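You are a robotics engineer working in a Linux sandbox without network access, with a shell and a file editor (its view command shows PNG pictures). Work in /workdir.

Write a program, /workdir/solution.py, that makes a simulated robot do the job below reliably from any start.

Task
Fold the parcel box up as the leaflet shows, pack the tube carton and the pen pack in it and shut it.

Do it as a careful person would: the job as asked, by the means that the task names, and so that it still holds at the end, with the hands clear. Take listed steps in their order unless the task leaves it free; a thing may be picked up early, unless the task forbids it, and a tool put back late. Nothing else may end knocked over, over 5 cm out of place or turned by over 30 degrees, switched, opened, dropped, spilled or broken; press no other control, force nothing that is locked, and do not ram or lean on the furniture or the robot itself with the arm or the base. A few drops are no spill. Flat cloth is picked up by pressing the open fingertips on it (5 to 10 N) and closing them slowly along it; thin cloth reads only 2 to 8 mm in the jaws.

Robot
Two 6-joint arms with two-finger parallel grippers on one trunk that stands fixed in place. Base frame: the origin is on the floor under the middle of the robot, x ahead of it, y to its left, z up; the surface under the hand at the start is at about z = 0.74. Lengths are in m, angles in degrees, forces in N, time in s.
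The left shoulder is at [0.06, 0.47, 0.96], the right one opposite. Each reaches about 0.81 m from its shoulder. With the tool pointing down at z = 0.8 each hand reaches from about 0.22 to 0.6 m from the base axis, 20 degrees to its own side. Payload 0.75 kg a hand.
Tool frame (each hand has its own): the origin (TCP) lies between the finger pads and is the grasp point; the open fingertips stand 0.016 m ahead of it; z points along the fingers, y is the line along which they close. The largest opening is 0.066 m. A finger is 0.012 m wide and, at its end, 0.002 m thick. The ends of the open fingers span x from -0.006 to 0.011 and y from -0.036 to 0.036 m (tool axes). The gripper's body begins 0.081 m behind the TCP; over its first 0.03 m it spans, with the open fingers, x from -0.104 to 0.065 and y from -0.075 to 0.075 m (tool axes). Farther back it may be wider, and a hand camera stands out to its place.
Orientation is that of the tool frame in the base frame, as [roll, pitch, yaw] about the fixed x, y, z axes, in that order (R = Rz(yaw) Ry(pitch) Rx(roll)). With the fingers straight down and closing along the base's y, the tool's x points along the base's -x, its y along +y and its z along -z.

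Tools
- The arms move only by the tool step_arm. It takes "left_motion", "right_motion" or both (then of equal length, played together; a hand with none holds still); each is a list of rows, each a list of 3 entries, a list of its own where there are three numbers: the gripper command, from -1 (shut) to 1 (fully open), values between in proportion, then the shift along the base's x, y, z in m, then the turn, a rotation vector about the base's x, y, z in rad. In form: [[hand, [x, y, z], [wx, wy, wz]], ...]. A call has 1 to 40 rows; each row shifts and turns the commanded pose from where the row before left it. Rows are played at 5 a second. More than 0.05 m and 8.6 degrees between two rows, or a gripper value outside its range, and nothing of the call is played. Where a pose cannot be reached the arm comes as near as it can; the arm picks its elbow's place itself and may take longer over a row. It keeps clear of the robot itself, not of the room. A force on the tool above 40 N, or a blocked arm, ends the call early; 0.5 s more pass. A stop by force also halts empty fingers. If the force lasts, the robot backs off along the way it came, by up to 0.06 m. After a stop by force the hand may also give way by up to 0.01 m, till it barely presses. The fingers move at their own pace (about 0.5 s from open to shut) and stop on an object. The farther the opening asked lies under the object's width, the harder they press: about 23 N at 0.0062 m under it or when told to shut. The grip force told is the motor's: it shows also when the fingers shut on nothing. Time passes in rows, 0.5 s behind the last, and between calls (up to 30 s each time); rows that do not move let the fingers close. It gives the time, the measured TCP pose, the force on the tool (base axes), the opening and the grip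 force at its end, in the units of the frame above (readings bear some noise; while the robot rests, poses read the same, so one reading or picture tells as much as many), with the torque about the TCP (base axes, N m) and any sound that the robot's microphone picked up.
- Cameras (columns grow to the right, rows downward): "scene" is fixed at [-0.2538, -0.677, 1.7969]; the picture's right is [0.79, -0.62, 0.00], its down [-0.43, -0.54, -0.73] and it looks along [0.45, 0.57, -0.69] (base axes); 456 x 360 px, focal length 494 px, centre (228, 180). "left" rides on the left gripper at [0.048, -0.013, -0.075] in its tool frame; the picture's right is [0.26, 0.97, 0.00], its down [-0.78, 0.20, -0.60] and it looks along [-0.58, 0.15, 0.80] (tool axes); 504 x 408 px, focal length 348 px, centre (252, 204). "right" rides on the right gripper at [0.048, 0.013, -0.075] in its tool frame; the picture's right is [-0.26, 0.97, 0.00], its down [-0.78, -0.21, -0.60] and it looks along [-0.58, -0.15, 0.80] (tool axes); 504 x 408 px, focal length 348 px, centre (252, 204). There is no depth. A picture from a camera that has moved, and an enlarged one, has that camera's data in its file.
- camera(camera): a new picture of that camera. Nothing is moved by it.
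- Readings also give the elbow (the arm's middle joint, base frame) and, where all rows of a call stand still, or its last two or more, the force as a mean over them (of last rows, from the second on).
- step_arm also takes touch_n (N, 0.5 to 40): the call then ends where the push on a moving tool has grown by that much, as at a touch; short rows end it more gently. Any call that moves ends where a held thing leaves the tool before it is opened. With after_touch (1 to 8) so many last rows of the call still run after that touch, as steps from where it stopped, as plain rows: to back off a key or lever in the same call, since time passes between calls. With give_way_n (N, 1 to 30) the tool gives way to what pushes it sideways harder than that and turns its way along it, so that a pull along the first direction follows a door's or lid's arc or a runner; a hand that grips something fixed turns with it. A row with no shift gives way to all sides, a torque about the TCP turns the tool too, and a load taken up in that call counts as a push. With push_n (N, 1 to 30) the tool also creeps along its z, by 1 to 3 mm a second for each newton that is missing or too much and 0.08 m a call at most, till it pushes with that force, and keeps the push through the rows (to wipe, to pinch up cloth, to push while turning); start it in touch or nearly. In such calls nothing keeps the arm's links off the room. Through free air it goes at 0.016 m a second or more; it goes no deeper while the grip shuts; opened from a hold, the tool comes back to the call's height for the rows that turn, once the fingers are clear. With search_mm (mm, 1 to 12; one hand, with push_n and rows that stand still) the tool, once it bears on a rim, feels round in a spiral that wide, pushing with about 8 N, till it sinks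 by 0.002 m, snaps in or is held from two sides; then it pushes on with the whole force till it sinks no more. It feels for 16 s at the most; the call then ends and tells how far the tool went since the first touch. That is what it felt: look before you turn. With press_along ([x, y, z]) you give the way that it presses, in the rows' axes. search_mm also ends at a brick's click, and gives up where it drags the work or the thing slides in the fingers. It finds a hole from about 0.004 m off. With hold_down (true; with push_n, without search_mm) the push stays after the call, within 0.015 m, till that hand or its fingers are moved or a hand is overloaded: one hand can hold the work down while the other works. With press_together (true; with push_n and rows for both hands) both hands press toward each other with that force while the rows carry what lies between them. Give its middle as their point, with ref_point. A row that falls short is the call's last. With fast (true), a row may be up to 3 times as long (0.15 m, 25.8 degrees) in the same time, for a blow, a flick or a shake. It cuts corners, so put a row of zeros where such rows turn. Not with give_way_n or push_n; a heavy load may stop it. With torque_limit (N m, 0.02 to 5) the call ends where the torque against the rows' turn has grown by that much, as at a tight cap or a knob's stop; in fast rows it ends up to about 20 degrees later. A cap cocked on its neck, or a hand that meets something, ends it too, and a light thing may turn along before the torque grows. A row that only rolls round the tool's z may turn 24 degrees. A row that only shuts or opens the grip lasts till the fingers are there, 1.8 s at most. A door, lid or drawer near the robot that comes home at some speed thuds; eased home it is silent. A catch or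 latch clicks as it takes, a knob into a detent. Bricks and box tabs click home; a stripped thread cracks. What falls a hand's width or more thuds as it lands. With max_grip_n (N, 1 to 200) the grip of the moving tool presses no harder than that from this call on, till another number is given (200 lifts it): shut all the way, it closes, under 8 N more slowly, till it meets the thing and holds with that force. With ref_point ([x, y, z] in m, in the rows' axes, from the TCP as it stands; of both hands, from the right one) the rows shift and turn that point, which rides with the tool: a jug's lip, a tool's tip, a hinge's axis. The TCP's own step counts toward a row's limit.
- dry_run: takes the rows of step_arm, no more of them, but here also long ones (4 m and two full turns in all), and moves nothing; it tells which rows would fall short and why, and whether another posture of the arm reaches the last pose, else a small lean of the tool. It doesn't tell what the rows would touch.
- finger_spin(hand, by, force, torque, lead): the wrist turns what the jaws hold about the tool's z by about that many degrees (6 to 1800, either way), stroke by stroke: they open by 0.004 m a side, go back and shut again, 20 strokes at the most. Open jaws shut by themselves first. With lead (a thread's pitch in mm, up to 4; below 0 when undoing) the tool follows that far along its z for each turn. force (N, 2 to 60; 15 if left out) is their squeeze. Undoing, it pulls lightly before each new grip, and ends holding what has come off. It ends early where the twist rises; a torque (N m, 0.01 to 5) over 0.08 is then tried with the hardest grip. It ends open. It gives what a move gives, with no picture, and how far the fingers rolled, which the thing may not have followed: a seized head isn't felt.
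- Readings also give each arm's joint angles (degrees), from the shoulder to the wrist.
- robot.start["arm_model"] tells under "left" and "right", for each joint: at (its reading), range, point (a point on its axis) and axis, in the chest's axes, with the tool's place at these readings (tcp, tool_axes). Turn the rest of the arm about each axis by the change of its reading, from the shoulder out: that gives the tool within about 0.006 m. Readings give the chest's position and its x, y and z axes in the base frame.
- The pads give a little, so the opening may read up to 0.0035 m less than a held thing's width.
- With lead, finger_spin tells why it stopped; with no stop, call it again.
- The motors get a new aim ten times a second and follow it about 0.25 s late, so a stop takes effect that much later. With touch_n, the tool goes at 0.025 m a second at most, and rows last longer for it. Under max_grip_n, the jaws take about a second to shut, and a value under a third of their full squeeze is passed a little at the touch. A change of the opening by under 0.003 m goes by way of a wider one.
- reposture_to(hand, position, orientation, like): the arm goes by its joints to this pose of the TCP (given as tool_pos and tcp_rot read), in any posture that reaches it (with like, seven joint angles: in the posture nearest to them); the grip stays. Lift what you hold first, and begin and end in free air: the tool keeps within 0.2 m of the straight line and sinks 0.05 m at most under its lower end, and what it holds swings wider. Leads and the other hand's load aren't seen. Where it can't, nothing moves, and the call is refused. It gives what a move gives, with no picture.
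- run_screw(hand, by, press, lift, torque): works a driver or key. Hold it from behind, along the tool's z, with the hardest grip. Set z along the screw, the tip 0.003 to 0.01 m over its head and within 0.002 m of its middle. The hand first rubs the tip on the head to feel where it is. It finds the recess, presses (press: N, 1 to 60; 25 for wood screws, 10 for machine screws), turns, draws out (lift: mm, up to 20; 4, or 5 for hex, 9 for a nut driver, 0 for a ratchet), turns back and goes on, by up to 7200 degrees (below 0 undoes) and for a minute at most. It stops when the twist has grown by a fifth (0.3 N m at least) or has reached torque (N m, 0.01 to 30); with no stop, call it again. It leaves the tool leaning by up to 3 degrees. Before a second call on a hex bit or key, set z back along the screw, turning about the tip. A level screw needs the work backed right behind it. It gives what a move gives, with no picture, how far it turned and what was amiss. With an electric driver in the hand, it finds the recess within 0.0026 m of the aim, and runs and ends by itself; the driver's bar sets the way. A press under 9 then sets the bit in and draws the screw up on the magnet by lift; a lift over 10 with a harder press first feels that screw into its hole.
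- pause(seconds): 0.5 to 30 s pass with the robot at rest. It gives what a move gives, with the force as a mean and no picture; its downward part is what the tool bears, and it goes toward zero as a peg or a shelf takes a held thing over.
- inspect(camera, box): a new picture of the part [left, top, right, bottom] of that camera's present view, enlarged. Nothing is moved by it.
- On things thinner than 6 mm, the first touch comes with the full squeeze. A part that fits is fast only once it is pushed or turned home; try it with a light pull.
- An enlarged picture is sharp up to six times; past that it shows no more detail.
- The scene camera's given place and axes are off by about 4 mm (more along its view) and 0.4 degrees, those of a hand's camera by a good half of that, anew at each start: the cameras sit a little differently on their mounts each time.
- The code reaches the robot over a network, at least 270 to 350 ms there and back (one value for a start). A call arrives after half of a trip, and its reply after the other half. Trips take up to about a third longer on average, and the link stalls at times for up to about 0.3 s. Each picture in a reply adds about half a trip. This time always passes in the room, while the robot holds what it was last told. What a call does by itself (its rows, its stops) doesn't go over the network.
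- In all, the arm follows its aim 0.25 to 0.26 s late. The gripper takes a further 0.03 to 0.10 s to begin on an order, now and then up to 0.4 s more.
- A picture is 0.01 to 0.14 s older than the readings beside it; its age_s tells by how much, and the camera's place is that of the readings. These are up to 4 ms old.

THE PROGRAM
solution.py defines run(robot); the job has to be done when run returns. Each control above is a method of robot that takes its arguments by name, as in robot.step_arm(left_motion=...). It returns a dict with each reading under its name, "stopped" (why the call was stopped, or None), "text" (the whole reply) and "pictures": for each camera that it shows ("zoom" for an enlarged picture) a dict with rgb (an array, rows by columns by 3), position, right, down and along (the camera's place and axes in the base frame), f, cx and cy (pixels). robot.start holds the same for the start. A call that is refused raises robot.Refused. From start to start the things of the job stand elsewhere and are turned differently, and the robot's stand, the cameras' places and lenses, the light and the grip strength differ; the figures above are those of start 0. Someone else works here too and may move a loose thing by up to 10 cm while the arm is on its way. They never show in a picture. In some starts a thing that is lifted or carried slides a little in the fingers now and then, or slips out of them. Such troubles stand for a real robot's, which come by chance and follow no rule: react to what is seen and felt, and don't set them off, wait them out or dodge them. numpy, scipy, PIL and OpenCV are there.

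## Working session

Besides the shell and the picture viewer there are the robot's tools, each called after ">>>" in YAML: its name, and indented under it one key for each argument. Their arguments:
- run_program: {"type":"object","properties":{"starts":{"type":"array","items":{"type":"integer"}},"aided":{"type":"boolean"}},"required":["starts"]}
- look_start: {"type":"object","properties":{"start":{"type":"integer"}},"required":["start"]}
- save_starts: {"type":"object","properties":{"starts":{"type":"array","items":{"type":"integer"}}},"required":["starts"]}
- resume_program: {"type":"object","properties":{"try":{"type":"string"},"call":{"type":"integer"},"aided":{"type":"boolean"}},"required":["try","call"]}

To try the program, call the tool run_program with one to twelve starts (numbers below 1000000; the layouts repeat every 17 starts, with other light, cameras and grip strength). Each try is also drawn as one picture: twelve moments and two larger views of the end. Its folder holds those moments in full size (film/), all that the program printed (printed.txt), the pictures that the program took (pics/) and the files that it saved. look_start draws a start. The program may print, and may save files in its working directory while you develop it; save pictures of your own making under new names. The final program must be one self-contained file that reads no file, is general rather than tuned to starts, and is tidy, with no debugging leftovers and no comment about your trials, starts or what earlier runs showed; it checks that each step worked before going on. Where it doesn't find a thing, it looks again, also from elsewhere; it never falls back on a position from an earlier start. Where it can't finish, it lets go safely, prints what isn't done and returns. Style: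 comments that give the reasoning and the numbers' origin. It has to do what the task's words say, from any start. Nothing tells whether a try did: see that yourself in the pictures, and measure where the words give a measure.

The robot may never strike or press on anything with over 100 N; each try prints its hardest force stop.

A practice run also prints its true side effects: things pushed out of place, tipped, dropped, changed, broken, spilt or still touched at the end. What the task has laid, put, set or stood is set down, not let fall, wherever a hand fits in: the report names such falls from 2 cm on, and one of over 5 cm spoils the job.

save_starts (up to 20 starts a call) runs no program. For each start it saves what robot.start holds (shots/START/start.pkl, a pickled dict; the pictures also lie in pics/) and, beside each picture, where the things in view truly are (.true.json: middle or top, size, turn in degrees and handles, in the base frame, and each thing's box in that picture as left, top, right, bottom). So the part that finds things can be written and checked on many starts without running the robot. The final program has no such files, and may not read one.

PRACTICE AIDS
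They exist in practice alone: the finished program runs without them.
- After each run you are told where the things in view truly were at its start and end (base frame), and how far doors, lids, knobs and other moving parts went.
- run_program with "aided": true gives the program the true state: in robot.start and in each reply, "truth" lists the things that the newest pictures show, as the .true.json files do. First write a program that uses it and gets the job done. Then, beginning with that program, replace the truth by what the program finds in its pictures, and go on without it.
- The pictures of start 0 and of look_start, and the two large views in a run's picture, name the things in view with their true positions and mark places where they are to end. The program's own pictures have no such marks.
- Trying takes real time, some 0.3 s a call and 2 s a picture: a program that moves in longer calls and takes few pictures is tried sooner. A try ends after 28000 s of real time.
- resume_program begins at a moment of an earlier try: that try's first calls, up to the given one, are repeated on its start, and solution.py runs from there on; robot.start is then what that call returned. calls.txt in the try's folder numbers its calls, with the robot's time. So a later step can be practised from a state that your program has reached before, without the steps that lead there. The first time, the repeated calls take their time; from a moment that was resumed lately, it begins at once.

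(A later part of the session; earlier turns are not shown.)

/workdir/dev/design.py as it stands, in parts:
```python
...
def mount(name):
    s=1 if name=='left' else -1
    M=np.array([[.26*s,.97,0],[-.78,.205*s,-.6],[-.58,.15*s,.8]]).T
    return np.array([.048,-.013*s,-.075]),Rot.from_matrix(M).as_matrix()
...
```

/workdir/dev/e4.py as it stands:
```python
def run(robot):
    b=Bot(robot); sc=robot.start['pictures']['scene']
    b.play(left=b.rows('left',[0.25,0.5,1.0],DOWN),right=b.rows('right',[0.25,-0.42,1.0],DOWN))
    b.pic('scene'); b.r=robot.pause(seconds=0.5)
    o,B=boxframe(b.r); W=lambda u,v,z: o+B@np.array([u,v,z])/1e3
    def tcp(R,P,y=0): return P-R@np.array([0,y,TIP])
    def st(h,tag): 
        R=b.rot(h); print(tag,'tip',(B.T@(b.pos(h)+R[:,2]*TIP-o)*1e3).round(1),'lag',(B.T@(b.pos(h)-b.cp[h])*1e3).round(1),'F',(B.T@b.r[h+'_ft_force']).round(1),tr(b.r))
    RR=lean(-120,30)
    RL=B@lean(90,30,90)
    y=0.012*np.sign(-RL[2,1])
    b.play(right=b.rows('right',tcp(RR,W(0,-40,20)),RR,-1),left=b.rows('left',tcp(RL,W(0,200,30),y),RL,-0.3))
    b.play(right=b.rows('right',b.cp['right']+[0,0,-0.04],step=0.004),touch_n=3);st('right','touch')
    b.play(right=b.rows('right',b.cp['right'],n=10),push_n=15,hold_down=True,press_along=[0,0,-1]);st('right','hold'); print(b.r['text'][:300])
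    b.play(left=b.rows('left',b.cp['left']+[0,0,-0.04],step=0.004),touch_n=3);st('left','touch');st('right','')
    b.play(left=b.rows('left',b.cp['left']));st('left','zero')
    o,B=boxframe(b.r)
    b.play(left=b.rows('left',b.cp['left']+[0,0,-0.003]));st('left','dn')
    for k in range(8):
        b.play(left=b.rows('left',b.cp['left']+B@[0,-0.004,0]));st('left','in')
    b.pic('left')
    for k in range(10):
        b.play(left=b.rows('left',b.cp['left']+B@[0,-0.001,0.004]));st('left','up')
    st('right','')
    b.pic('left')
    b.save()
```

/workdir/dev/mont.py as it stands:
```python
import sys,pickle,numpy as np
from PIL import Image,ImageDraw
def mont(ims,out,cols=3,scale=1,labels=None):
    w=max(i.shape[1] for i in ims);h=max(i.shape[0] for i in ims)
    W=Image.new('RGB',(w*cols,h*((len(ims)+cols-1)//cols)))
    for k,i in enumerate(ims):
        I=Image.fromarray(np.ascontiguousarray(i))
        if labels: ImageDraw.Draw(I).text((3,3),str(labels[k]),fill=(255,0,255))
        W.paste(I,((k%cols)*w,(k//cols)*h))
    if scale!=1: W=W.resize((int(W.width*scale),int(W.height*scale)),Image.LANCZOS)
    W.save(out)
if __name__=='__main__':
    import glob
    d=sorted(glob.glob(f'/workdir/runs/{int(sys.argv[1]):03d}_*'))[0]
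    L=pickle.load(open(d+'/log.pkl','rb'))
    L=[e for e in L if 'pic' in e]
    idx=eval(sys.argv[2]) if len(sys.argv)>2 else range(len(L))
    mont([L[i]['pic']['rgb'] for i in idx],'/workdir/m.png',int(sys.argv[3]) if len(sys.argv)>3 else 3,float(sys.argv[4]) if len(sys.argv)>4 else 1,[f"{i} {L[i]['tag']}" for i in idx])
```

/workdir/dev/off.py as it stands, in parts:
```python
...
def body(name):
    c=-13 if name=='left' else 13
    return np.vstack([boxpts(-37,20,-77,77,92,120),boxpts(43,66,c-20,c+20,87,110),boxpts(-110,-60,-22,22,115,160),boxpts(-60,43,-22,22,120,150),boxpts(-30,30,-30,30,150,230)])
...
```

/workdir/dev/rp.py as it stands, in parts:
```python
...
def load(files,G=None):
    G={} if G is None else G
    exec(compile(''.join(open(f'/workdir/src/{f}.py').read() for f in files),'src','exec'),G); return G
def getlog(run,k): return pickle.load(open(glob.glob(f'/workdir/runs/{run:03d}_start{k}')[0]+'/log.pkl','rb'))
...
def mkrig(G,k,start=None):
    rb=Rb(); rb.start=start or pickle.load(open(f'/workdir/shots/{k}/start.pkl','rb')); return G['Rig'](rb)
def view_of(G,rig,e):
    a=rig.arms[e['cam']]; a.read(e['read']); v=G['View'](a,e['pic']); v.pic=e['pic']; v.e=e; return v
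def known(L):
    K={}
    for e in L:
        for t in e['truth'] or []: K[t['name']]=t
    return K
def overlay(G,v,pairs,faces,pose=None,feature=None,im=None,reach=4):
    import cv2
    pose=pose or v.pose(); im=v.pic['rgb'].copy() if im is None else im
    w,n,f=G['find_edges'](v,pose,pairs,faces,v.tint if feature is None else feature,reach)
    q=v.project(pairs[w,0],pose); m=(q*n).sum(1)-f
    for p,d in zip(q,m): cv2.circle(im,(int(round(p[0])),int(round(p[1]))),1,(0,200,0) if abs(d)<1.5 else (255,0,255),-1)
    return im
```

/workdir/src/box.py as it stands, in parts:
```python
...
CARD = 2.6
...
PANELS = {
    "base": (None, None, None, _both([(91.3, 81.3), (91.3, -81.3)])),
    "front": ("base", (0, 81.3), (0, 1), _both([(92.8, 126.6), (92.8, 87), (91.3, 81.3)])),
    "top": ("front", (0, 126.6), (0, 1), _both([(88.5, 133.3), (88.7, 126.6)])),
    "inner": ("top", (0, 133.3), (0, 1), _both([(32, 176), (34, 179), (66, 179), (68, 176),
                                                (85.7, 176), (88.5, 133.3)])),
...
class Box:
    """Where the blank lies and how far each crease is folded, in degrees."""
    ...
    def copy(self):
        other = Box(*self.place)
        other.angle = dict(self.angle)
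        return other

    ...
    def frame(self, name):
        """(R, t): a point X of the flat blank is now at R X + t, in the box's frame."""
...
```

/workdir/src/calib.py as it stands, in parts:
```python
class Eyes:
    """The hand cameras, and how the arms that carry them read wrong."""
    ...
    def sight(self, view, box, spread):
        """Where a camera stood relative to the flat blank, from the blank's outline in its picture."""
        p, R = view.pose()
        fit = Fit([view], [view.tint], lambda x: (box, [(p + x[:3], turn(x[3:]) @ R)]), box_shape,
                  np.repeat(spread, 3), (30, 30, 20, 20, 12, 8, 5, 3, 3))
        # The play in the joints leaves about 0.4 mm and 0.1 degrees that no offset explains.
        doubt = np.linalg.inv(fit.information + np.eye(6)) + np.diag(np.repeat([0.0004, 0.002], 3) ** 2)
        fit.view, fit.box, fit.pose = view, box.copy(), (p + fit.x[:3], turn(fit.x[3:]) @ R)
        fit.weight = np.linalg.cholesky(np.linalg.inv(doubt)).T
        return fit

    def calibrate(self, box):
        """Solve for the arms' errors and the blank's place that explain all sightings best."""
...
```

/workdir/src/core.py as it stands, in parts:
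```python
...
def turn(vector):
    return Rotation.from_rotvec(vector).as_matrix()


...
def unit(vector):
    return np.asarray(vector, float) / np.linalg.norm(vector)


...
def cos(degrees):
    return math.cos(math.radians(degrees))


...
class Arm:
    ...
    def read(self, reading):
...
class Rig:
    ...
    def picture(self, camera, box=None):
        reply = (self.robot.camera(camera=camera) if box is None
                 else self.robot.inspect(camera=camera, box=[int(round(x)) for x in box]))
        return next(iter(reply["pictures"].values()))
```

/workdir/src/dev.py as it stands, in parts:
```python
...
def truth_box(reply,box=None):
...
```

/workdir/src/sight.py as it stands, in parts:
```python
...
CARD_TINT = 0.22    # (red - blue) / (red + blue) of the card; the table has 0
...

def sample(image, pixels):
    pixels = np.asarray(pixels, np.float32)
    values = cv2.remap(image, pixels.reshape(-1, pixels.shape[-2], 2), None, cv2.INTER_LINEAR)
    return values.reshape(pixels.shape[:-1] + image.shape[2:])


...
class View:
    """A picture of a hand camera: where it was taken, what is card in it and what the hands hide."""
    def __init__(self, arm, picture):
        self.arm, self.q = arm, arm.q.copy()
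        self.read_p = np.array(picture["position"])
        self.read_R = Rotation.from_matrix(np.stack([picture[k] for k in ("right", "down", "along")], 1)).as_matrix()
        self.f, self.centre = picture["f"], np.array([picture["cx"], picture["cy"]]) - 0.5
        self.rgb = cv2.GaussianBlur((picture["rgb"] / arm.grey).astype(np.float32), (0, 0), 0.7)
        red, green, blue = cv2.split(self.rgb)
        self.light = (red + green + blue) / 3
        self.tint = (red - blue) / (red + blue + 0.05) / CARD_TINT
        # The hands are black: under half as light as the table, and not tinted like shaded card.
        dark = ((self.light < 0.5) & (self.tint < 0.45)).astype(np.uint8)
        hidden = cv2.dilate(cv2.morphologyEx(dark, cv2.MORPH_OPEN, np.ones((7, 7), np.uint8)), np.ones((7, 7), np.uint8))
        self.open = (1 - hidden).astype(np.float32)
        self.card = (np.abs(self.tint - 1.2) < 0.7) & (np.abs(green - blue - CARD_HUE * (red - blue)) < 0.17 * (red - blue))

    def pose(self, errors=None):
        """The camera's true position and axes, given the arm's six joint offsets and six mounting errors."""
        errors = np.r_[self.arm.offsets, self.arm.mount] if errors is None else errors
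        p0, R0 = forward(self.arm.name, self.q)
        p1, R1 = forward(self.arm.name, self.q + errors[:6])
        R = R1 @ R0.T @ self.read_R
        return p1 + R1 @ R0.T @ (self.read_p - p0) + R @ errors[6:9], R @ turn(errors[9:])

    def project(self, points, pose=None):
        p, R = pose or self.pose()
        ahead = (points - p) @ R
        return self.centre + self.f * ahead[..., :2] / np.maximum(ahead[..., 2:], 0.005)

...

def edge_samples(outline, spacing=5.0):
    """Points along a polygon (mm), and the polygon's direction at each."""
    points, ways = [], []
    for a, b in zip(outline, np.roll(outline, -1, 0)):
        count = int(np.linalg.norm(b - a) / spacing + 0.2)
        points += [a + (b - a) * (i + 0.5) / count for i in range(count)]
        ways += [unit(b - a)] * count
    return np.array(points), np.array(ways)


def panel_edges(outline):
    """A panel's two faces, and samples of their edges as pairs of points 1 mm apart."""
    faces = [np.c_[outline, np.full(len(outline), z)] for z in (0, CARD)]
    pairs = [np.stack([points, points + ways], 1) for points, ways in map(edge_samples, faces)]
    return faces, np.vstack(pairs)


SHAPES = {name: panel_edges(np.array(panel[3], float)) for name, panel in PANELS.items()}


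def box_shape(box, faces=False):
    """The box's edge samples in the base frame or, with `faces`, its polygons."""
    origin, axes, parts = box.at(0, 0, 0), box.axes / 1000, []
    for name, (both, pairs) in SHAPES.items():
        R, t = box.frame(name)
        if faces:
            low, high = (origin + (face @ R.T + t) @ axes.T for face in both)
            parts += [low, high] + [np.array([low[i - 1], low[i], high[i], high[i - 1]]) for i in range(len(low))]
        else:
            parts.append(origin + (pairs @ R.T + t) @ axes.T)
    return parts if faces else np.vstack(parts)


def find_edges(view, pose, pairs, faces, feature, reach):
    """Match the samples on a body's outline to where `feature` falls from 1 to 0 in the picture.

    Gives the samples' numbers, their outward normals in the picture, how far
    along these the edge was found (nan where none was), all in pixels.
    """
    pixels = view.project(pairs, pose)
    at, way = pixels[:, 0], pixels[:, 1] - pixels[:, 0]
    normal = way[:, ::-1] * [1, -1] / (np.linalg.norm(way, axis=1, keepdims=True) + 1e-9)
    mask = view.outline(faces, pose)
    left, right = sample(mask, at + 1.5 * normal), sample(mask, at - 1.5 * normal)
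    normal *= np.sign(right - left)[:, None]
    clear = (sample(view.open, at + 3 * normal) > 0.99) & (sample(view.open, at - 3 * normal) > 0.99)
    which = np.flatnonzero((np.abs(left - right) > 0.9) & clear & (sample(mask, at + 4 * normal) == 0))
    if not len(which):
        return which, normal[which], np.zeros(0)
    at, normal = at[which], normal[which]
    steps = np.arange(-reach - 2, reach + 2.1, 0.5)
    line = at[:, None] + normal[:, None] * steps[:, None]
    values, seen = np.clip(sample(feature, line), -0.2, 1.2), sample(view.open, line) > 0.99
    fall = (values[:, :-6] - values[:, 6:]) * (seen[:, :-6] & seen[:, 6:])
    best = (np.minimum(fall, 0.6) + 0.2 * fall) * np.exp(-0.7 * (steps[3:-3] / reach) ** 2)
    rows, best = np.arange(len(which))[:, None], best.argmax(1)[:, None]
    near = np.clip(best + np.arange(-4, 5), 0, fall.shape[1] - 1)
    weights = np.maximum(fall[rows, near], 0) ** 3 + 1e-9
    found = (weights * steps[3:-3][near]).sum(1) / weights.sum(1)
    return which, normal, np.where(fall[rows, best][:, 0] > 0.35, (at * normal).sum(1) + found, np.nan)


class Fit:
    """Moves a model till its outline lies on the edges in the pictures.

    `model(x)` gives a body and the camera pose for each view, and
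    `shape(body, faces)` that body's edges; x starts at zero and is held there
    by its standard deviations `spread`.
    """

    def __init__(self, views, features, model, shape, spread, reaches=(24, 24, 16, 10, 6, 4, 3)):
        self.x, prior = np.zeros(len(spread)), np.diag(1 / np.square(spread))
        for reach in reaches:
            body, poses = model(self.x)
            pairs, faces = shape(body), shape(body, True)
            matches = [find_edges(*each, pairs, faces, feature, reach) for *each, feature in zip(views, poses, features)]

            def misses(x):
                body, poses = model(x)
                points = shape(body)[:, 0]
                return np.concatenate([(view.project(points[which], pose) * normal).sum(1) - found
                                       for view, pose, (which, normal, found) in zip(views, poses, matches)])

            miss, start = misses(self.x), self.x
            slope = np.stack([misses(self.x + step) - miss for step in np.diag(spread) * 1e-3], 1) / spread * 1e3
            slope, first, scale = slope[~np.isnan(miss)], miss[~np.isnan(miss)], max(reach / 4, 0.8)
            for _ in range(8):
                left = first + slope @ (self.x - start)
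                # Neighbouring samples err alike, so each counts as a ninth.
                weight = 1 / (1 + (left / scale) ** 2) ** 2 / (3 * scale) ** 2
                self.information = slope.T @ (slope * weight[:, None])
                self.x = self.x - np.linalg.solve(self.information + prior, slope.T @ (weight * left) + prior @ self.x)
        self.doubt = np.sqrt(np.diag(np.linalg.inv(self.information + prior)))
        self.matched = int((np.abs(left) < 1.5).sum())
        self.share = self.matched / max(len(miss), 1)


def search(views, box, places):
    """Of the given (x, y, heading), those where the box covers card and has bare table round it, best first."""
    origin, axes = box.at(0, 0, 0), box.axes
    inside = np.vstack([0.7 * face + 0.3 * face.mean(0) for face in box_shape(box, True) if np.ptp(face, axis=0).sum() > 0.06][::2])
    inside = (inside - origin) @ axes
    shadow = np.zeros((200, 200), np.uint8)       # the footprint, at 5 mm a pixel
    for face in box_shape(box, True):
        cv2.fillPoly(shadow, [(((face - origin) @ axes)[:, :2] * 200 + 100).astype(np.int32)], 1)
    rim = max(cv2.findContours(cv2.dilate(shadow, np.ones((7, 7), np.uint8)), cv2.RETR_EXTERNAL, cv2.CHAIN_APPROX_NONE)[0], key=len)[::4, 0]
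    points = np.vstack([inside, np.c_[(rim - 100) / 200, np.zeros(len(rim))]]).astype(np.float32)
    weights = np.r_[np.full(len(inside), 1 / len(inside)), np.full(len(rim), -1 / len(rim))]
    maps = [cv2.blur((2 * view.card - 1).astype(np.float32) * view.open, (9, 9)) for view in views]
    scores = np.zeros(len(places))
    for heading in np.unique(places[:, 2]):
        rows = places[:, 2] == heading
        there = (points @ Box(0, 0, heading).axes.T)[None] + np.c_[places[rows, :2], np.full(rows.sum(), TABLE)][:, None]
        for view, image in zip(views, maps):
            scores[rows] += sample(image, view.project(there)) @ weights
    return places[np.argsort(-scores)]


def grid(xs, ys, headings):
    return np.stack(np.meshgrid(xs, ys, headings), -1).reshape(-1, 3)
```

View /workdir/m.png

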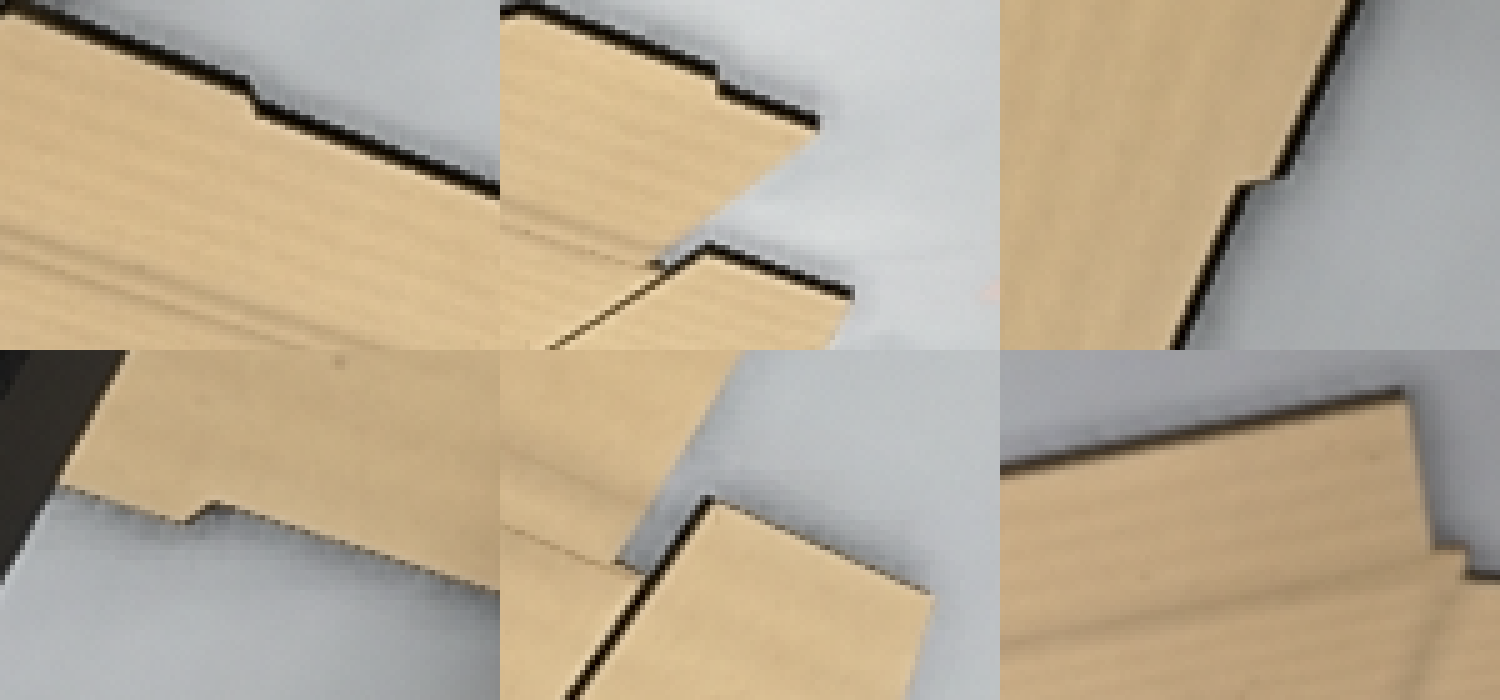

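```bash
cd /workdir; python3 - <<'E'
s=open('src/sight.py').read()
a=s.index("def edge_samples"); b=s.index("def find_edges")
s=s[:a]+'''def edge_samples(outline, spacing=5.0):
    """Samples along a polygon (mm), each a pair of points 1 mm apart."""
    pairs = []
    for a, b in zip(outline, np.roll(outline, -1, 0)):
        count = int(np.linalg.norm(b - a) / spacing + 0.2)
        pairs += [a + (b - a) * (i + 0.5) / count + np.outer([0, 1], unit(b - a)) for i in range(count)]
    return np.array(pairs)


class Slab:
    """A flat prism: a panel of the box, or a pack. Lengths in mm."""

    def __init__(self, outline, height):
        self.corners = np.array([np.c_[outline, np.full(len(outline), z)] for z in (0, height)])
        self.edges = np.array([edge_samples(face) for face in self.corners])
        self.cut = np.zeros(self.edges.shape[1], bool)

    def depth_of(self, points):
        """How far points lie inside the outline."""
        outline = self.corners[0, :, :2].astype(np.float32)
        return np.array([cv2.pointPolygonTest(outline, (float(u), float(v)), True) for u, v in points[:, :2]])


SLABS = {name: Slab(panel[3], CARD) for name, panel in PANELS.items()}
for _slab in SLABS.values():
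    _slab.cut = np.all([other.depth_of(_slab.edges[0, :, 0]) < -0.3 for other in SLABS.values() if other is not _slab], 0)


class Body:
    """Slabs placed in the base frame, given as (slab, R, t): a slab's point X is at R X + t."""

    def __init__(self, parts):
        self.parts = parts
        # Indexed by the face (lower or upper), the sample, and its two points.
        self.edges = np.concatenate([slab.edges @ R.T + t for slab, R, t in parts], 1)
        self.cut = np.concatenate([slab.cut for slab, _, _ in parts])

    @classmethod
    def of(cls, box):
        origin, axes = box.at(0, 0, 0), box.axes / 1000
        return cls([(SLABS[name], axes @ R, origin + axes @ t) for name in PANELS for R, t in [box.frame(name)]])

    def faces(self):
        for slab, R, t in self.parts:
            low, high = slab.corners @ R.T + t
            yield from [low, high] + [np.array([low[i - 1], low[i], high[i], high[i - 1]]) for i in range(len(low))]


'''+s[b:]
a=s.index("def find_edges"); b=s.index("    steps = np.arange(-reach")
s=s[:a]+'''def find_edges(view, pose, body, feature, reach):
    """Match the samples on a body's outline to where `feature` falls from 1 to 0 in the picture.

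    Gives the samples' indices, their outward normals in the picture and where
    along these the edge lies (nan where none was found), in pixels.
    """
    pixels = view.project(body.edges, pose)
    at, way = pixels[:, :, 0], pixels[:, :, 1] - pixels[:, :, 0]
    normal = way[..., ::-1] * [1, -1] / (np.linalg.norm(way, axis=-1, keepdims=True) + 1e-9)
    mask = view.outline(body.faces(), pose)
    left, right = sample(mask, at + 1.5 * normal), sample(mask, at - 1.5 * normal)
    normal *= np.sign(right - left)[..., None]
    clear = (sample(view.open, at + 3 * normal) > 0.99) & (sample(view.open, at - 3 * normal) > 0.99)
    outer = (np.abs(left - right) > 0.9) & clear & (sample(mask, at + 5 * normal) == 0)
    index = np.flatnonzero(outer.any(0))
    face = outer[:, index].argmax(0)
    normal = normal[face, index]
    # A cut edge is black, so the card's colour ends with the face that is toward the camera.
    lower, upper = body.edges[:, index, 0]
    which = np.where(body.cut[index], ((pose[0] - upper) * (upper - lower)).sum(1) > 0, face), index
    if not len(index):
        return which, normal, np.zeros(0)
    at = at[which]
'''+s[b:]
s=s.replace("np.arange(len(which))[:, None]","np.arange(len(index))[:, None]")
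s=s.replace("""    `model(x)` gives a body and the camera pose for each view, and
    `shape(body, faces)` that body's edges; x starts at zero and is held there
    by its standard deviations `spread`.""","""    `model(x)` gives a Body and the camera pose for each view; x starts at zero
    and is held there by its standard deviations `spread`.""")
s=s.replace("model, shape, spread,","model, spread,")
s=s.replace("""            pairs, faces = shape(body), shape(body, True)
            matches = [find_edges(*each, pairs, faces, feature, reach) for *each, feature in zip(views, poses, features)]""","""            matches = [find_edges(view, pose, body, feature, reach) for view, pose, feature in zip(views, poses, features)]""")
s=s.replace("points = shape(body)[:, 0]","points = body.edges[:, :, 0]")
s=s.replace("(red + blue + 0.05) / CARD_TINT","np.maximum(red + blue, 1.1) / CARD_TINT")
s=s.replace("(self.tint < 0.45)","(self.tint < 0.35)").replace("(np.abs(self.tint - 1.2) < 0.7)","(np.abs(self.tint - 1.1) < 0.7)")
a=s.index("    origin, axes = box.at(0, 0, 0), box.axes\n    inside"); b=s.index("    rim = max(")
s=s[:a]+'''    body, origin, axes = Body.of(box), box.at(0, 0, 0), box.axes
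    spots = grid(np.arange(-120, 121, 24), np.arange(-300, 181, 24), [CARD / 2])
    inside = (np.vstack([spots[slab.depth_of(spots) > 0] @ R.T + t for slab, R, t in body.parts]) - origin) @ axes
    shadow = np.zeros((200, 200), np.uint8)       # the footprint, at 5 mm a pixel
    for face in body.faces():
        cv2.fillPoly(shadow, [(((face - origin) @ axes)[:, :2] * 200 + 100).astype(np.int32)], 1)
'''+s[b:]
open('src/sight.py','w').write(s)
s=open('src/calib.py').read()
s=s.replace("""        p, R = view.pose()
        fit = Fit([view], [view.tint], lambda x: (box, [(p + x[:3], turn(x[3:]) @ R)]), box_shape,""","""        (p, R), body = view.pose(), Body.of(box)
        fit = Fit([view], [view.tint], lambda x: (body, [(p + x[:3], turn(x[3:]) @ R)]),""")
s+='''
    def find_blank(self, views):
        """The flat blank, from survey pictures. Its two ends are much alike, so both ways round are tried."""
        places = search(views, Box(0, 0, 1), grid(np.arange(0.2, 0.6, 0.02), np.arange(-0.36, 0.37, 0.02), np.radians(np.arange(-175, 180, 10))))
        tries = []
        for place in places[0], places[np.cos(places[:, 2] - places[0, 2]) < 0][0]:
            steps = np.linspace(-0.03, 0.03, 9)
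            box = Box(*search(views, Box(*place), place + grid(steps, steps, 8 * steps))[0])
            fits = [fit for fit in (self.sight(view, box, (0.02, 0.06)) for view in views) if fit.matched > 40 and fit.share > 0.7]
            tries.append((sum(fit.matched for fit in fits), box, fits))
        print([(n, box.place, [round(f.share, 2) for f in fits]) for n, box, fits in tries])
        _, box, self.sightings = max(tries, key=lambda each: each[0])
        return box
'''
open('src/calib.py','w').write(s)
s=open('dev/rp.py').read()
s=s.replace("v,pairs,faces,pose","v,body,pose").replace("pose,pairs,faces,","pose,body,").replace("pairs[w,0]","body.edges[:,:,0][w]")
open('dev/rp.py','w').write(s)
E
cat > dev/c1.py <<'E'
from rp import *
G=load(['core','box','sight','calib','fold','dev']); globals().update({k:v for k,v in G.items() if k[0]!='_' and k not in('load',)})
np.set_printoptions(precision=2,suppress=True,linewidth=200); OUT={}
for k in map(int,sys.argv[1:]):
    L=getlog(63,k); rig=mkrig(G,k); eyes=Eyes(rig); P=[e for e in L if 'pic' in e]
    tb=truth_box({'truth':list(known(L).values())})
    V=[view_of(G,rig,e) for e in P]; t=time.time()
    box=eyes.find_blank(V[:4]); eyes.calibrate(box); print(k,time.time()-t); ims=[]
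    for i,v in enumerate(V):
        if i<4: continue
        t=time.time(); f=eyes.sight(v,box,(.008,.025))
        ok=f.matched>40 and f.share>.5
        if ok: eyes.sightings.append(f); r=eyes.calibrate(box)
        else: print(i,v.arm.name[0],f.matched,round(f.share,2),f.x[:3]*1e3,np.degrees(f.x[3:]),ok,round(time.time()-t,1))
        ims.append(overlay(G,v,Body.of(f.box),f.pose))
    print('res',r,np.sqrt((r**2).mean())); print('place err',(box.place-tb.place)*[1e3,1e3,57.3])
    for a in rig.arms.values(): print(np.degrees(a.offsets),a.mount[:3]*1e3,np.degrees(a.mount[3:]))
    OUT[k]=({n:(a.offsets,a.mount) for n,a in rig.arms.items()},box.place)
    mont(ims,'/workdir/m.png',4,.8)
pickle.dump(OUT,open('/workdir/cal63.pkl','wb'))
E
cd dev; python3 c1.py 1 4 10 13 15 16
```

```text
[(377, array([0.42, 0.03, 1.48]), [1.0, 0.99, 1.0]), (0, array([ 0.41, -0.11, -1.6 ]), [])]
1 1.9902667999267578
res [1.81 1.52 1.   1.04 1.21 0.98 1.18 1.73 1.21 0.47 0.6  1.31 1.18 1.31 1.35 1.25 0.43 0.69 1.1 ] 1.1833354501762043
place err [ 0.51 -1.45  0.52]
[-0.52 -0.14  0.21  1.32 -0.44  0.52] [-0.51  0.98  1.8 ] [ 0.09 -0.12 -0.07]
[ 0.3  -0.46  0.49 -0.34 -0.99  0.12] [-0.37 -1.38  0.37] [0.2  0.01 0.02]
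[(267, array([0.38, 0.1 , 1.01]), [1.0, 1.0, 1.0]), (0, array([ 0.3 , -0.01, -2.13]), [])]
4 1.4763925075531006
17 r 40 0.95 [0.19 0.81 0.47] [-0.14  0.1   0.06] False 0.0
res [1.26 1.03 0.68 1.44 0.82 0.89 1.39 0.64 1.21 0.98 1.2  1.16 1.51 1.13 1.4  0.57 0.92 1.16] 1.1119603668172398
place err [-0.86 -2.03 -0.01]
[-0.18 -0.04  0.   -0.46 -0.51  2.71] [ 1.03 -0.44  4.46] [0.02 0.09 0.08]
[-0.72 -0.24  0.15  1.69  0.25  0.09] [-1.59 -2.41  1.21] [ 0.14 -0.29 -0.15]
[(135, array([0.3 , 0.15, 1.48]), [1.0, 1.0]), (0, array([ 0.3,  0. , -1.6]), [])]
10 1.255023717880249
16 l 34 0.77 [-1.02 -0.47  2.2 ] [-0.03  0.01  0.  ] False 0.0
17 r 30 0.97 [-0.71  0.41 -0.79] [-0.14 -0.01  0.13] False 0.0
res [0.97 0.98 0.73 0.69 0.6  0.56 0.8  0.71 0.88 1.42 0.93 1.54 1.1  1.76 1.34 0.87] 1.049357390103525
place err [-4.29 -1.8  -0.42]
[-0.18 -0.34  0.14 -0.67  0.16 -0.46] [-0.05 -1.06 -2.15] [0.05 0.05 0.04]
[ 0.39 -0.46  0.63 -1.48  0.36  1.25] [3.11 0.73 3.37] [ 0.25 -0.1  -0.09]
[(354, array([0.42, 0.11, 1.42]), [1.0, 0.99, 1.0]), (0, array([ 0.4 , -0.03, -1.66]), [])]
13 1.3844497203826904
17 r 36 0.88 [-0.13 -0.21  0.28] [-0.11  0.03 -0.1 ] False 0.0
res [1.28 0.91 1.18 1.1  0.94 0.43 0.71 0.77 0.85 0.5  0.85 0.97 1.23 0.95 1.34 0.88 0.61 0.67] 0.9330027592214312
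place err [ 1.64 -2.88  0.08]
[ 0.08 -0.28  0.26 -1.27 -1.35  0.54] [-0.    1.55  0.87] [-0.02 -0.03 -0.02]
[-0.62 -0.38  0.17  1.22  0.09  4.24] [ 0.1  -0.58  1.55] [0.06 0.01 0.04]
[(231, array([ 0.42, -0.07, -1.01]), [1.0, 0.98]), (0, array([0.37, 0.05, 1.77]), [])]
15 1.4662322998046875
16 l 30 0.97 [-0.58 -1.3   0.5 ] [ 0.04 -0.01 -0.22] False 0.0
res [0.56 0.87 0.63 1.26 0.61 0.78 0.75 0.84 0.72 0.85 1.24 1.02 1.13 0.91 1.06 0.97 0.74] 0.9030569376911896
place err [3.1  0.69 0.2 ]
[-0.66 -0.19 -0.11  1.05 -1.73  2.09] [ 0.67 -1.64 -0.1 ] [0.2  0.05 0.05]
[-1.15 -0.77  0.9   2.8  -1.51  4.59] [ 0.06 -1.15 -0.61] [ 0.07 -0.22 -0.11]
[(391, array([ 0.44, -0.11, -1.72]), [1.0, 1.0, 0.99]), (0, array([0.46, 0.03, 1.42]), [])]
16 1.3835349082946777
res [1.17 1.17 1.47 0.98 1.28 0.86 0.76 0.61 0.85 0.78 0.38 1.25 0.57 0.77 0.42 0.68 0.57 0.61 0.56] 0.8827560080887853
place err [-1.56  2.01  0.36]
[-0.06 -0.4   0.51  0.63  0.32  0.96] [-0.03  1.89  5.71] [0.16 0.01 0.02]
[ 1.15 -0.41  0.31 -1.51 -1.07 -3.99] [-0.7   1.13 -0.76] [-0.01  0.11  0.05]
```

```bash
cd /workdir; python3 - <<'E'
s=open('src/sight.py').read()
s=s.replace("""        self.open = (1 - hidden).astype(np.float32)
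""","""        self.open = np.where(hidden, np.nan, 1).astype(np.float32)
""")
s=s.replace("    values = cv2.remap(image, pixels.reshape(-1, pixels.shape[-2], 2), None, cv2.INTER_LINEAR)","    values = cv2.remap(image, pixels.reshape(-1, pixels.shape[-2], 2), None, cv2.INTER_LINEAR, borderValue=math.nan)")
s=s.replace("def sample(image, pixels):\n",'def sample(image, pixels):\n    """The image\'s values at the pixels; nan outside it."""\n')
s=s.replace("    clear = (sample(view.open, at + 3 * normal) > 0.99) & (sample(view.open, at - 3 * normal) > 0.99)","    clear = np.isfinite(sample(feature, at + 3 * normal) + sample(feature, at - 3 * normal))")
s=s.replace("""    values, seen = np.clip(sample(feature, line), -0.2, 1.2), sample(view.open, line) > 0.99
    fall = (values[:, :-6] - values[:, 6:]) * (seen[:, :-6] & seen[:, 6:])""","""    values = np.clip(sample(feature, line), -0.2, 1.2)
    fall = np.nan_to_num(values[:, :-6] - values[:, 6:])""")
s=s.replace("""(red - blue))

""","""(red - blue))
        self.tint *= self.open

""",1)
s=s.replace("cv2.blur((2 * view.card - 1).astype(np.float32) * view.open, (9, 9))","cv2.blur(np.nan_to_num((2 * view.card - 1).astype(np.float32) * view.open), (9, 9))")
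s=s.replace("sample(image, view.project(there)) @ weights","np.nan_to_num(sample(image, view.project(there))) @ weights")
s=s.replace("""    def __init__(self, outline, height):
        self.corners = np.array([np.c_[outline, np.full(len(outline), z)] for z in (0, height)])
        self.edges = np.array([edge_samples(face) for face in self.corners])
""","""    def __init__(self, outline, heights, spacing=5.0):
        self.corners = np.array([np.c_[outline, np.zeros(len(outline)) + z] for z in heights])
        sides = np.roll(self.corners, -1, 1) - self.corners
        lengths = np.linalg.norm(sides[0], axis=1)
        # Samples along the edges of both faces, each a pair of points 1 mm apart.
        self.edges = np.stack([self.corners[:, i, None] + sides[:, i, None] * ((k + 0.5) / count + np.c_[[0, 1]] / length)
                               for i, length in enumerate(lengths)
                               for count in [int(length / spacing + 0.2)] for k in range(count)], 1)
""")
a=s.index("def edge_samples"); b=s.index("class Slab"); s=s[:a]+s[b:]
s=s.replace("Slab(panel[3], CARD)","Slab(panel[3], (0, CARD))")
open('src/sight.py','w').write(s)
E
cat > dev/f1.py <<'E'
from rp import *
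G=load(['core','box','sight','calib','fold','dev']); globals().update({k:v for k,v in G.items() if k[0]!='_' and k not in('load',)})
np.set_printoptions(precision=2,suppress=True,linewidth=200)
L=30
def finger(s):
    x0,x1,s0,s1,t0,sy,i0,i1,z=s
    sl=Slab([(-5,0),(5,0),(14,30),(-14,30)],(0,1),1.5); ref=sl.edges.copy()
    def f(P,face):
        b=P[...,1]; a=(P[...,0]+5+.3*b)/(10+.6*b)
        return np.stack([(x0-s0*b)*(1-a)+(x1+s1*b)*a,b-z,(i0+i1*b) if face==0 else t0+sy*b],-1)
    sl.edges=np.array([f(sl.edges[i],i) for i in(0,1)]); sl.corners=np.array([f(sl.corners[i],i) for i in(0,1)])
    return sl
def body(sl,w): return Body([(sl,np.array([[1,0,0],[0,0,s],[0,-1,0]])/1e3,np.array([0,s*w/2,0])) for s in(1,-1)])
D=[]
for k in range(37):
    st=pickle.load(open(f'/workdir/shots/{k}/start.pkl','rb')); rig=mkrig(G,k)
    for n,a in rig.arms.items():
        v=View(a,st['pictures'][n]); v.pic=st['pictures'][n]; v.dark=(0.9-v.light)/.55
        v.m=(a.camera_p,Rotation.from_matrix(a.camera_R).as_matrix()); v.w=a.width; v.x=np.zeros(6); D.append(v)
print('mount sd',np.std([v.m[0] for v in D[::2]],0)*1e3,'w',np.mean([v.w for v in D]),np.std([v.w for v in D]))
S=np.array([-5,5,.305,.305,2,.445,0,.05,16.]); SP=np.repeat([.0014,.0026],3)
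pose=lambda v,x:(v.m[0]+v.m[1]@x[:3],v.m[1]@turn(x[3:]))
for it in range(5):
    sl=finger(S); A=np.diag(1/np.array([2,2,.1,.1,1,.1,.5,.1,1])**2); g=np.zeros(9); B=body(sl,.066); Bs=[body(finger(S+d),.066) for d in np.eye(9)*1e-3]; sh=[]
    for v in D:
        f=Fit([v],[v.dark],lambda x:(B,[pose(v,x)]),SP,(20,10,5,3)); v.x=f.x; v.fit=f; sh.append(f.share)
        w,n,fo=find_edges(v,pose(v,v.x),B,v.dark,3); m=lambda B,x:(v.project(B.edges[:,:,0][w],pose(v,x))*n).sum(1)-fo
        r=m(B,v.x); ok=abs(r)<2; W=1/(1+(r[ok]/.8)**2)/1.5
        Js=np.stack([(m(b,v.x)-r)/1e-3 for b in Bs],1)[ok]*W[:,None]; Jx=np.stack([(m(B,v.x+d)-r)/1e-6 for d in np.eye(6)*1e-6],1)[ok]*W[:,None]; r=r[ok]*W
        Hx=np.linalg.inv(Jx.T@Jx+np.diag(1/SP**2)); A+=Js.T@Js-Js.T@Jx@Hx@Jx.T@Js; g+=Js.T@r-Js.T@Jx@Hx@(Jx.T@r+v.x/SP**2)
    S=S-np.linalg.solve(A,g); X=np.array([v.x for v in D])*1e3
    print(S,'share',np.percentile(sh,[5,50]),'mean',X.mean(0),'sd',X.std(0))
print(np.sqrt(np.diag(np.linalg.inv(A))),v.fit.doubt*1e3,v.fit.matched)
ims=[]
for v in D[8:12]:
    im=overlay(G,v,B,pose(v,v.x),v.dark); ims+=[cv2.resize(im[50:250,x:x+200],None,fx=2,fy=2) for x in(20,290)]
mont(ims,'/workdir/m.png',4)
E
cd dev; time python3 f1.py
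```

```text
mount sd [0.63 0.64 0.17] w 0.06601081081081082 0.00013712055020503647
[-4.42  5.84  0.32  0.29  2.24  0.43 -0.09  0.07 15.86] share [0.03 0.2 ] mean [-0.07  0.36  0.25 -0.08 -0.02 -0.  ] sd [0.77 0.42 0.34 0.12 0.28 0.11]
[-3.71  6.53  0.34  0.28  2.37  0.42 -0.22  0.09 15.72] share [0.04 0.24] mean [-0.08  0.32  0.21 -0.07 -0.02  0.02] sd [0.78 0.53 0.47 0.18 0.3  0.11]
[-2.97  7.18  0.36  0.27  2.29  0.42 -0.31  0.1  15.73] share [0.05 0.27] mean [-0.01  0.35  0.2  -0.09 -0.   -0.  ] sd [0.82 0.63 0.48 0.2  0.3  0.11]
[-2.41  7.63  0.36  0.26  2.13  0.43 -0.37  0.1  15.64] share [0.12 0.31] mean [ 0.01  0.17  0.2  -0.06  0.   -0.  ] sd [0.87 0.78 0.54 0.25 0.32 0.12]
[-1.95  7.95  0.36  0.24  1.87  0.44 -0.38  0.1  15.63] share [0.17 0.37] mean [ 0.05  0.09  0.21 -0.04  0.01 -0.02] sd [0.93 0.84 0.61 0.27 0.34 0.12]
[0.39 0.33 0.01 0.01 0.59 0.03 0.23 0.   0.64] [0.31 1.   0.99 2.57 2.54 2.56] 40
real	0m3.903s
user	0m3.534s
sys	0m0.485s
```

View /workdir/m.png

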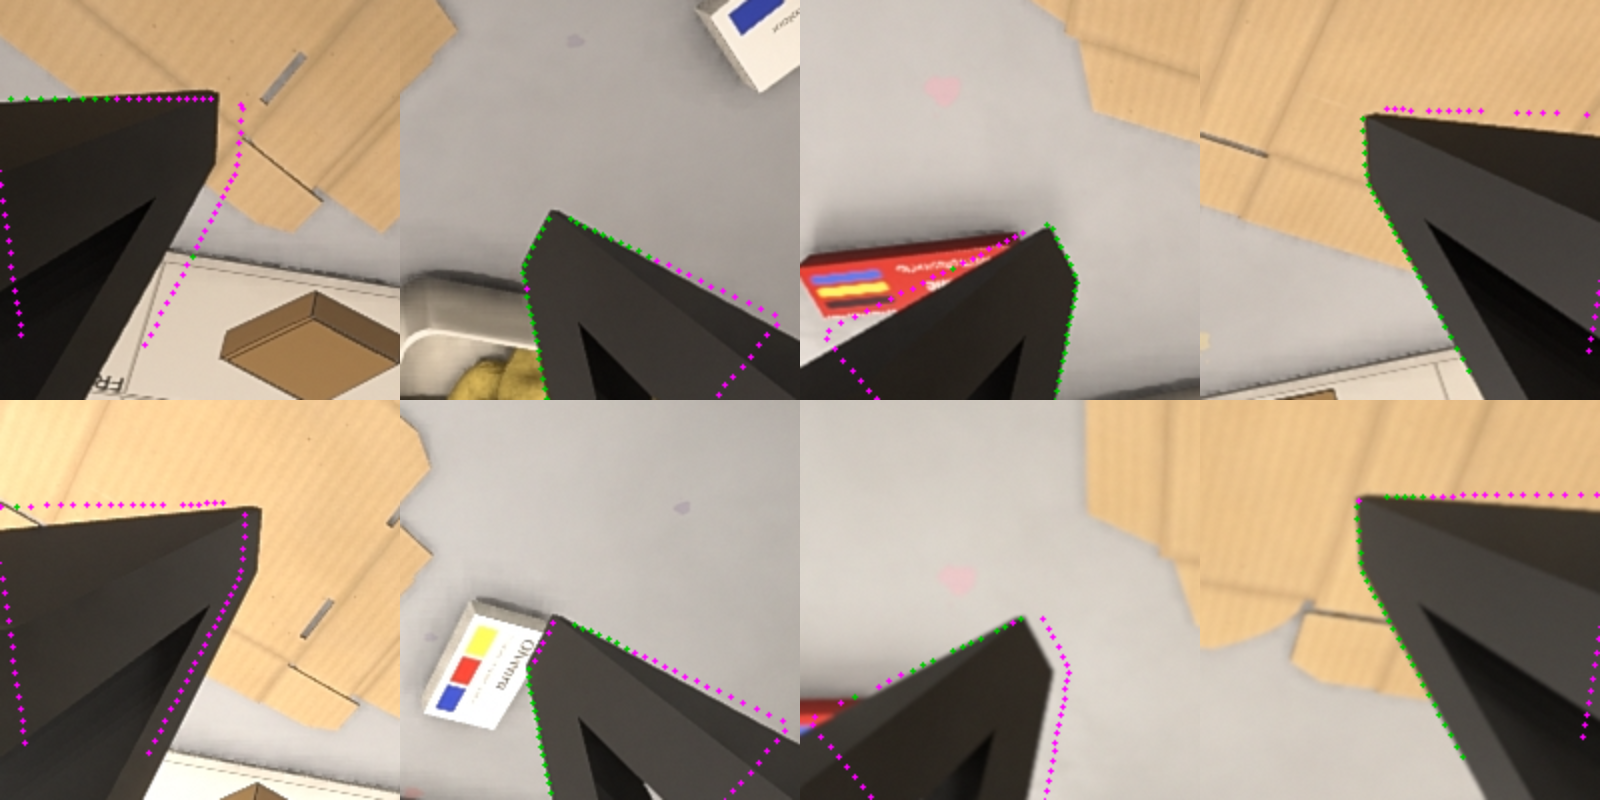

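```bash
cd /workdir/dev; python3 - <<'E'
s=open('f1.py').read()
s=s.replace("(0,1),1.5); ref=sl.edges.copy()","(0,1),.7); sl.edges=sl.edges[:,sl.edges[0,:,0,1]<22]; sl.cut=sl.cut[:sl.edges.shape[1]]")
s=s.replace("S=np.array([-5,5,.305,.305,2,.445,0,.05,16.]); SP=np.repeat([.0014,.0026],3)","S=np.array([-2.5,7.5,.36,.24,2,.445,0,.1,16.]); SP=np.repeat([.003,.0026],3)")
s=s.replace("(20,10,5,3)","(20,20,14,10,5,3)").replace("range(5)","range(10)").replace("ok=abs(r)<2; W=1/(1+(r[ok]/.8)**2)/1.5","rg=6 if it<6 else 2; ok=abs(r)<rg; W=1/(1+(r[ok]*2/rg)**2)/2").replace("v.dark,3); m=","v.dark,6); m=")
open('f1.py','w').write(s)
E
time python3 f1.py
```

```text
mount sd [0.63 0.64 0.17] w 0.06601081081081082 0.00013712055020503647
[-1.43  8.54  0.35  0.19  1.15  0.49 -0.15  0.09 15.92] share [0.79 0.84] mean [ 0.1   0.35  0.62 -0.12 -0.01  0.06] sd [1.49 1.39 2.56 0.12 0.14 0.24]
[-1.09  8.83  0.35  0.19  1.02  0.49 -0.34  0.09 15.49] share [0.94 0.99] mean [ 0.11  0.05  0.03 -0.03 -0.08  0.28] sd [1.46 1.39 2.71 0.2  0.26 1.34]
[-0.85  9.01  0.35  0.19  0.92  0.48 -0.49  0.09 15.05] share [0.94 0.99] mean [ 0.11 -0.    0.07  0.06 -0.08  0.29] sd [1.46 1.39 2.7  0.2  0.27 1.35]
[-0.63  9.16  0.35  0.19  0.85  0.48 -0.64  0.09 14.64] share [0.95 0.99] mean [ 0.11  0.01  0.08  0.06 -0.09  0.31] sd [1.46 1.38 2.68 0.2  0.27 1.35]
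[-0.43  9.29  0.35  0.19  0.77  0.47 -0.77  0.09 14.28] share [0.94 0.99] mean [ 0.11  0.02  0.08  0.06 -0.09  0.28] sd [1.46 1.38 2.67 0.21 0.27 1.36]
[-0.25  9.42  0.35  0.19  0.7   0.47 -0.89  0.09 13.94] share [0.95 0.99] mean [ 0.11  0.03  0.08  0.06 -0.09  0.29] sd [1.46 1.37 2.66 0.21 0.28 1.39]
[-0.05  9.48  0.35  0.19  0.91  0.46 -1.03  0.1  13.57] share [0.95 0.99] mean [ 0.11  0.04  0.09  0.05 -0.09  0.3 ] sd [1.47 1.37 2.65 0.21 0.28 1.38]
[ 0.12  9.54  0.35  0.2   1.03  0.46 -1.14  0.1  13.25] share [0.95 0.99] mean [ 0.11  0.05  0.09  0.04 -0.09  0.31] sd [1.47 1.37 2.64 0.21 0.28 1.36]
[ 0.27  9.6   0.36  0.2   1.13  0.44 -1.24  0.1  12.96] share [0.94 0.98] mean [ 0.11  0.06  0.09  0.03 -0.1   0.31] sd [1.48 1.37 2.63 0.22 0.28 1.36]
[ 0.4   9.66  0.36  0.2   1.17  0.44 -1.33  0.1  12.72] share [0.95 0.99] mean [ 0.11  0.07  0.09  0.02 -0.1   0.31] sd [1.49 1.37 2.63 0.22 0.28 1.36]
[0.51 0.46 0.01 0.01 0.41 0.02 0.27 0.   0.74] [0.27 0.24 0.27 2.51 2.54 1.71] 151
real	0m8.453s
user	0m8.056s
sys	0m0.441s
```

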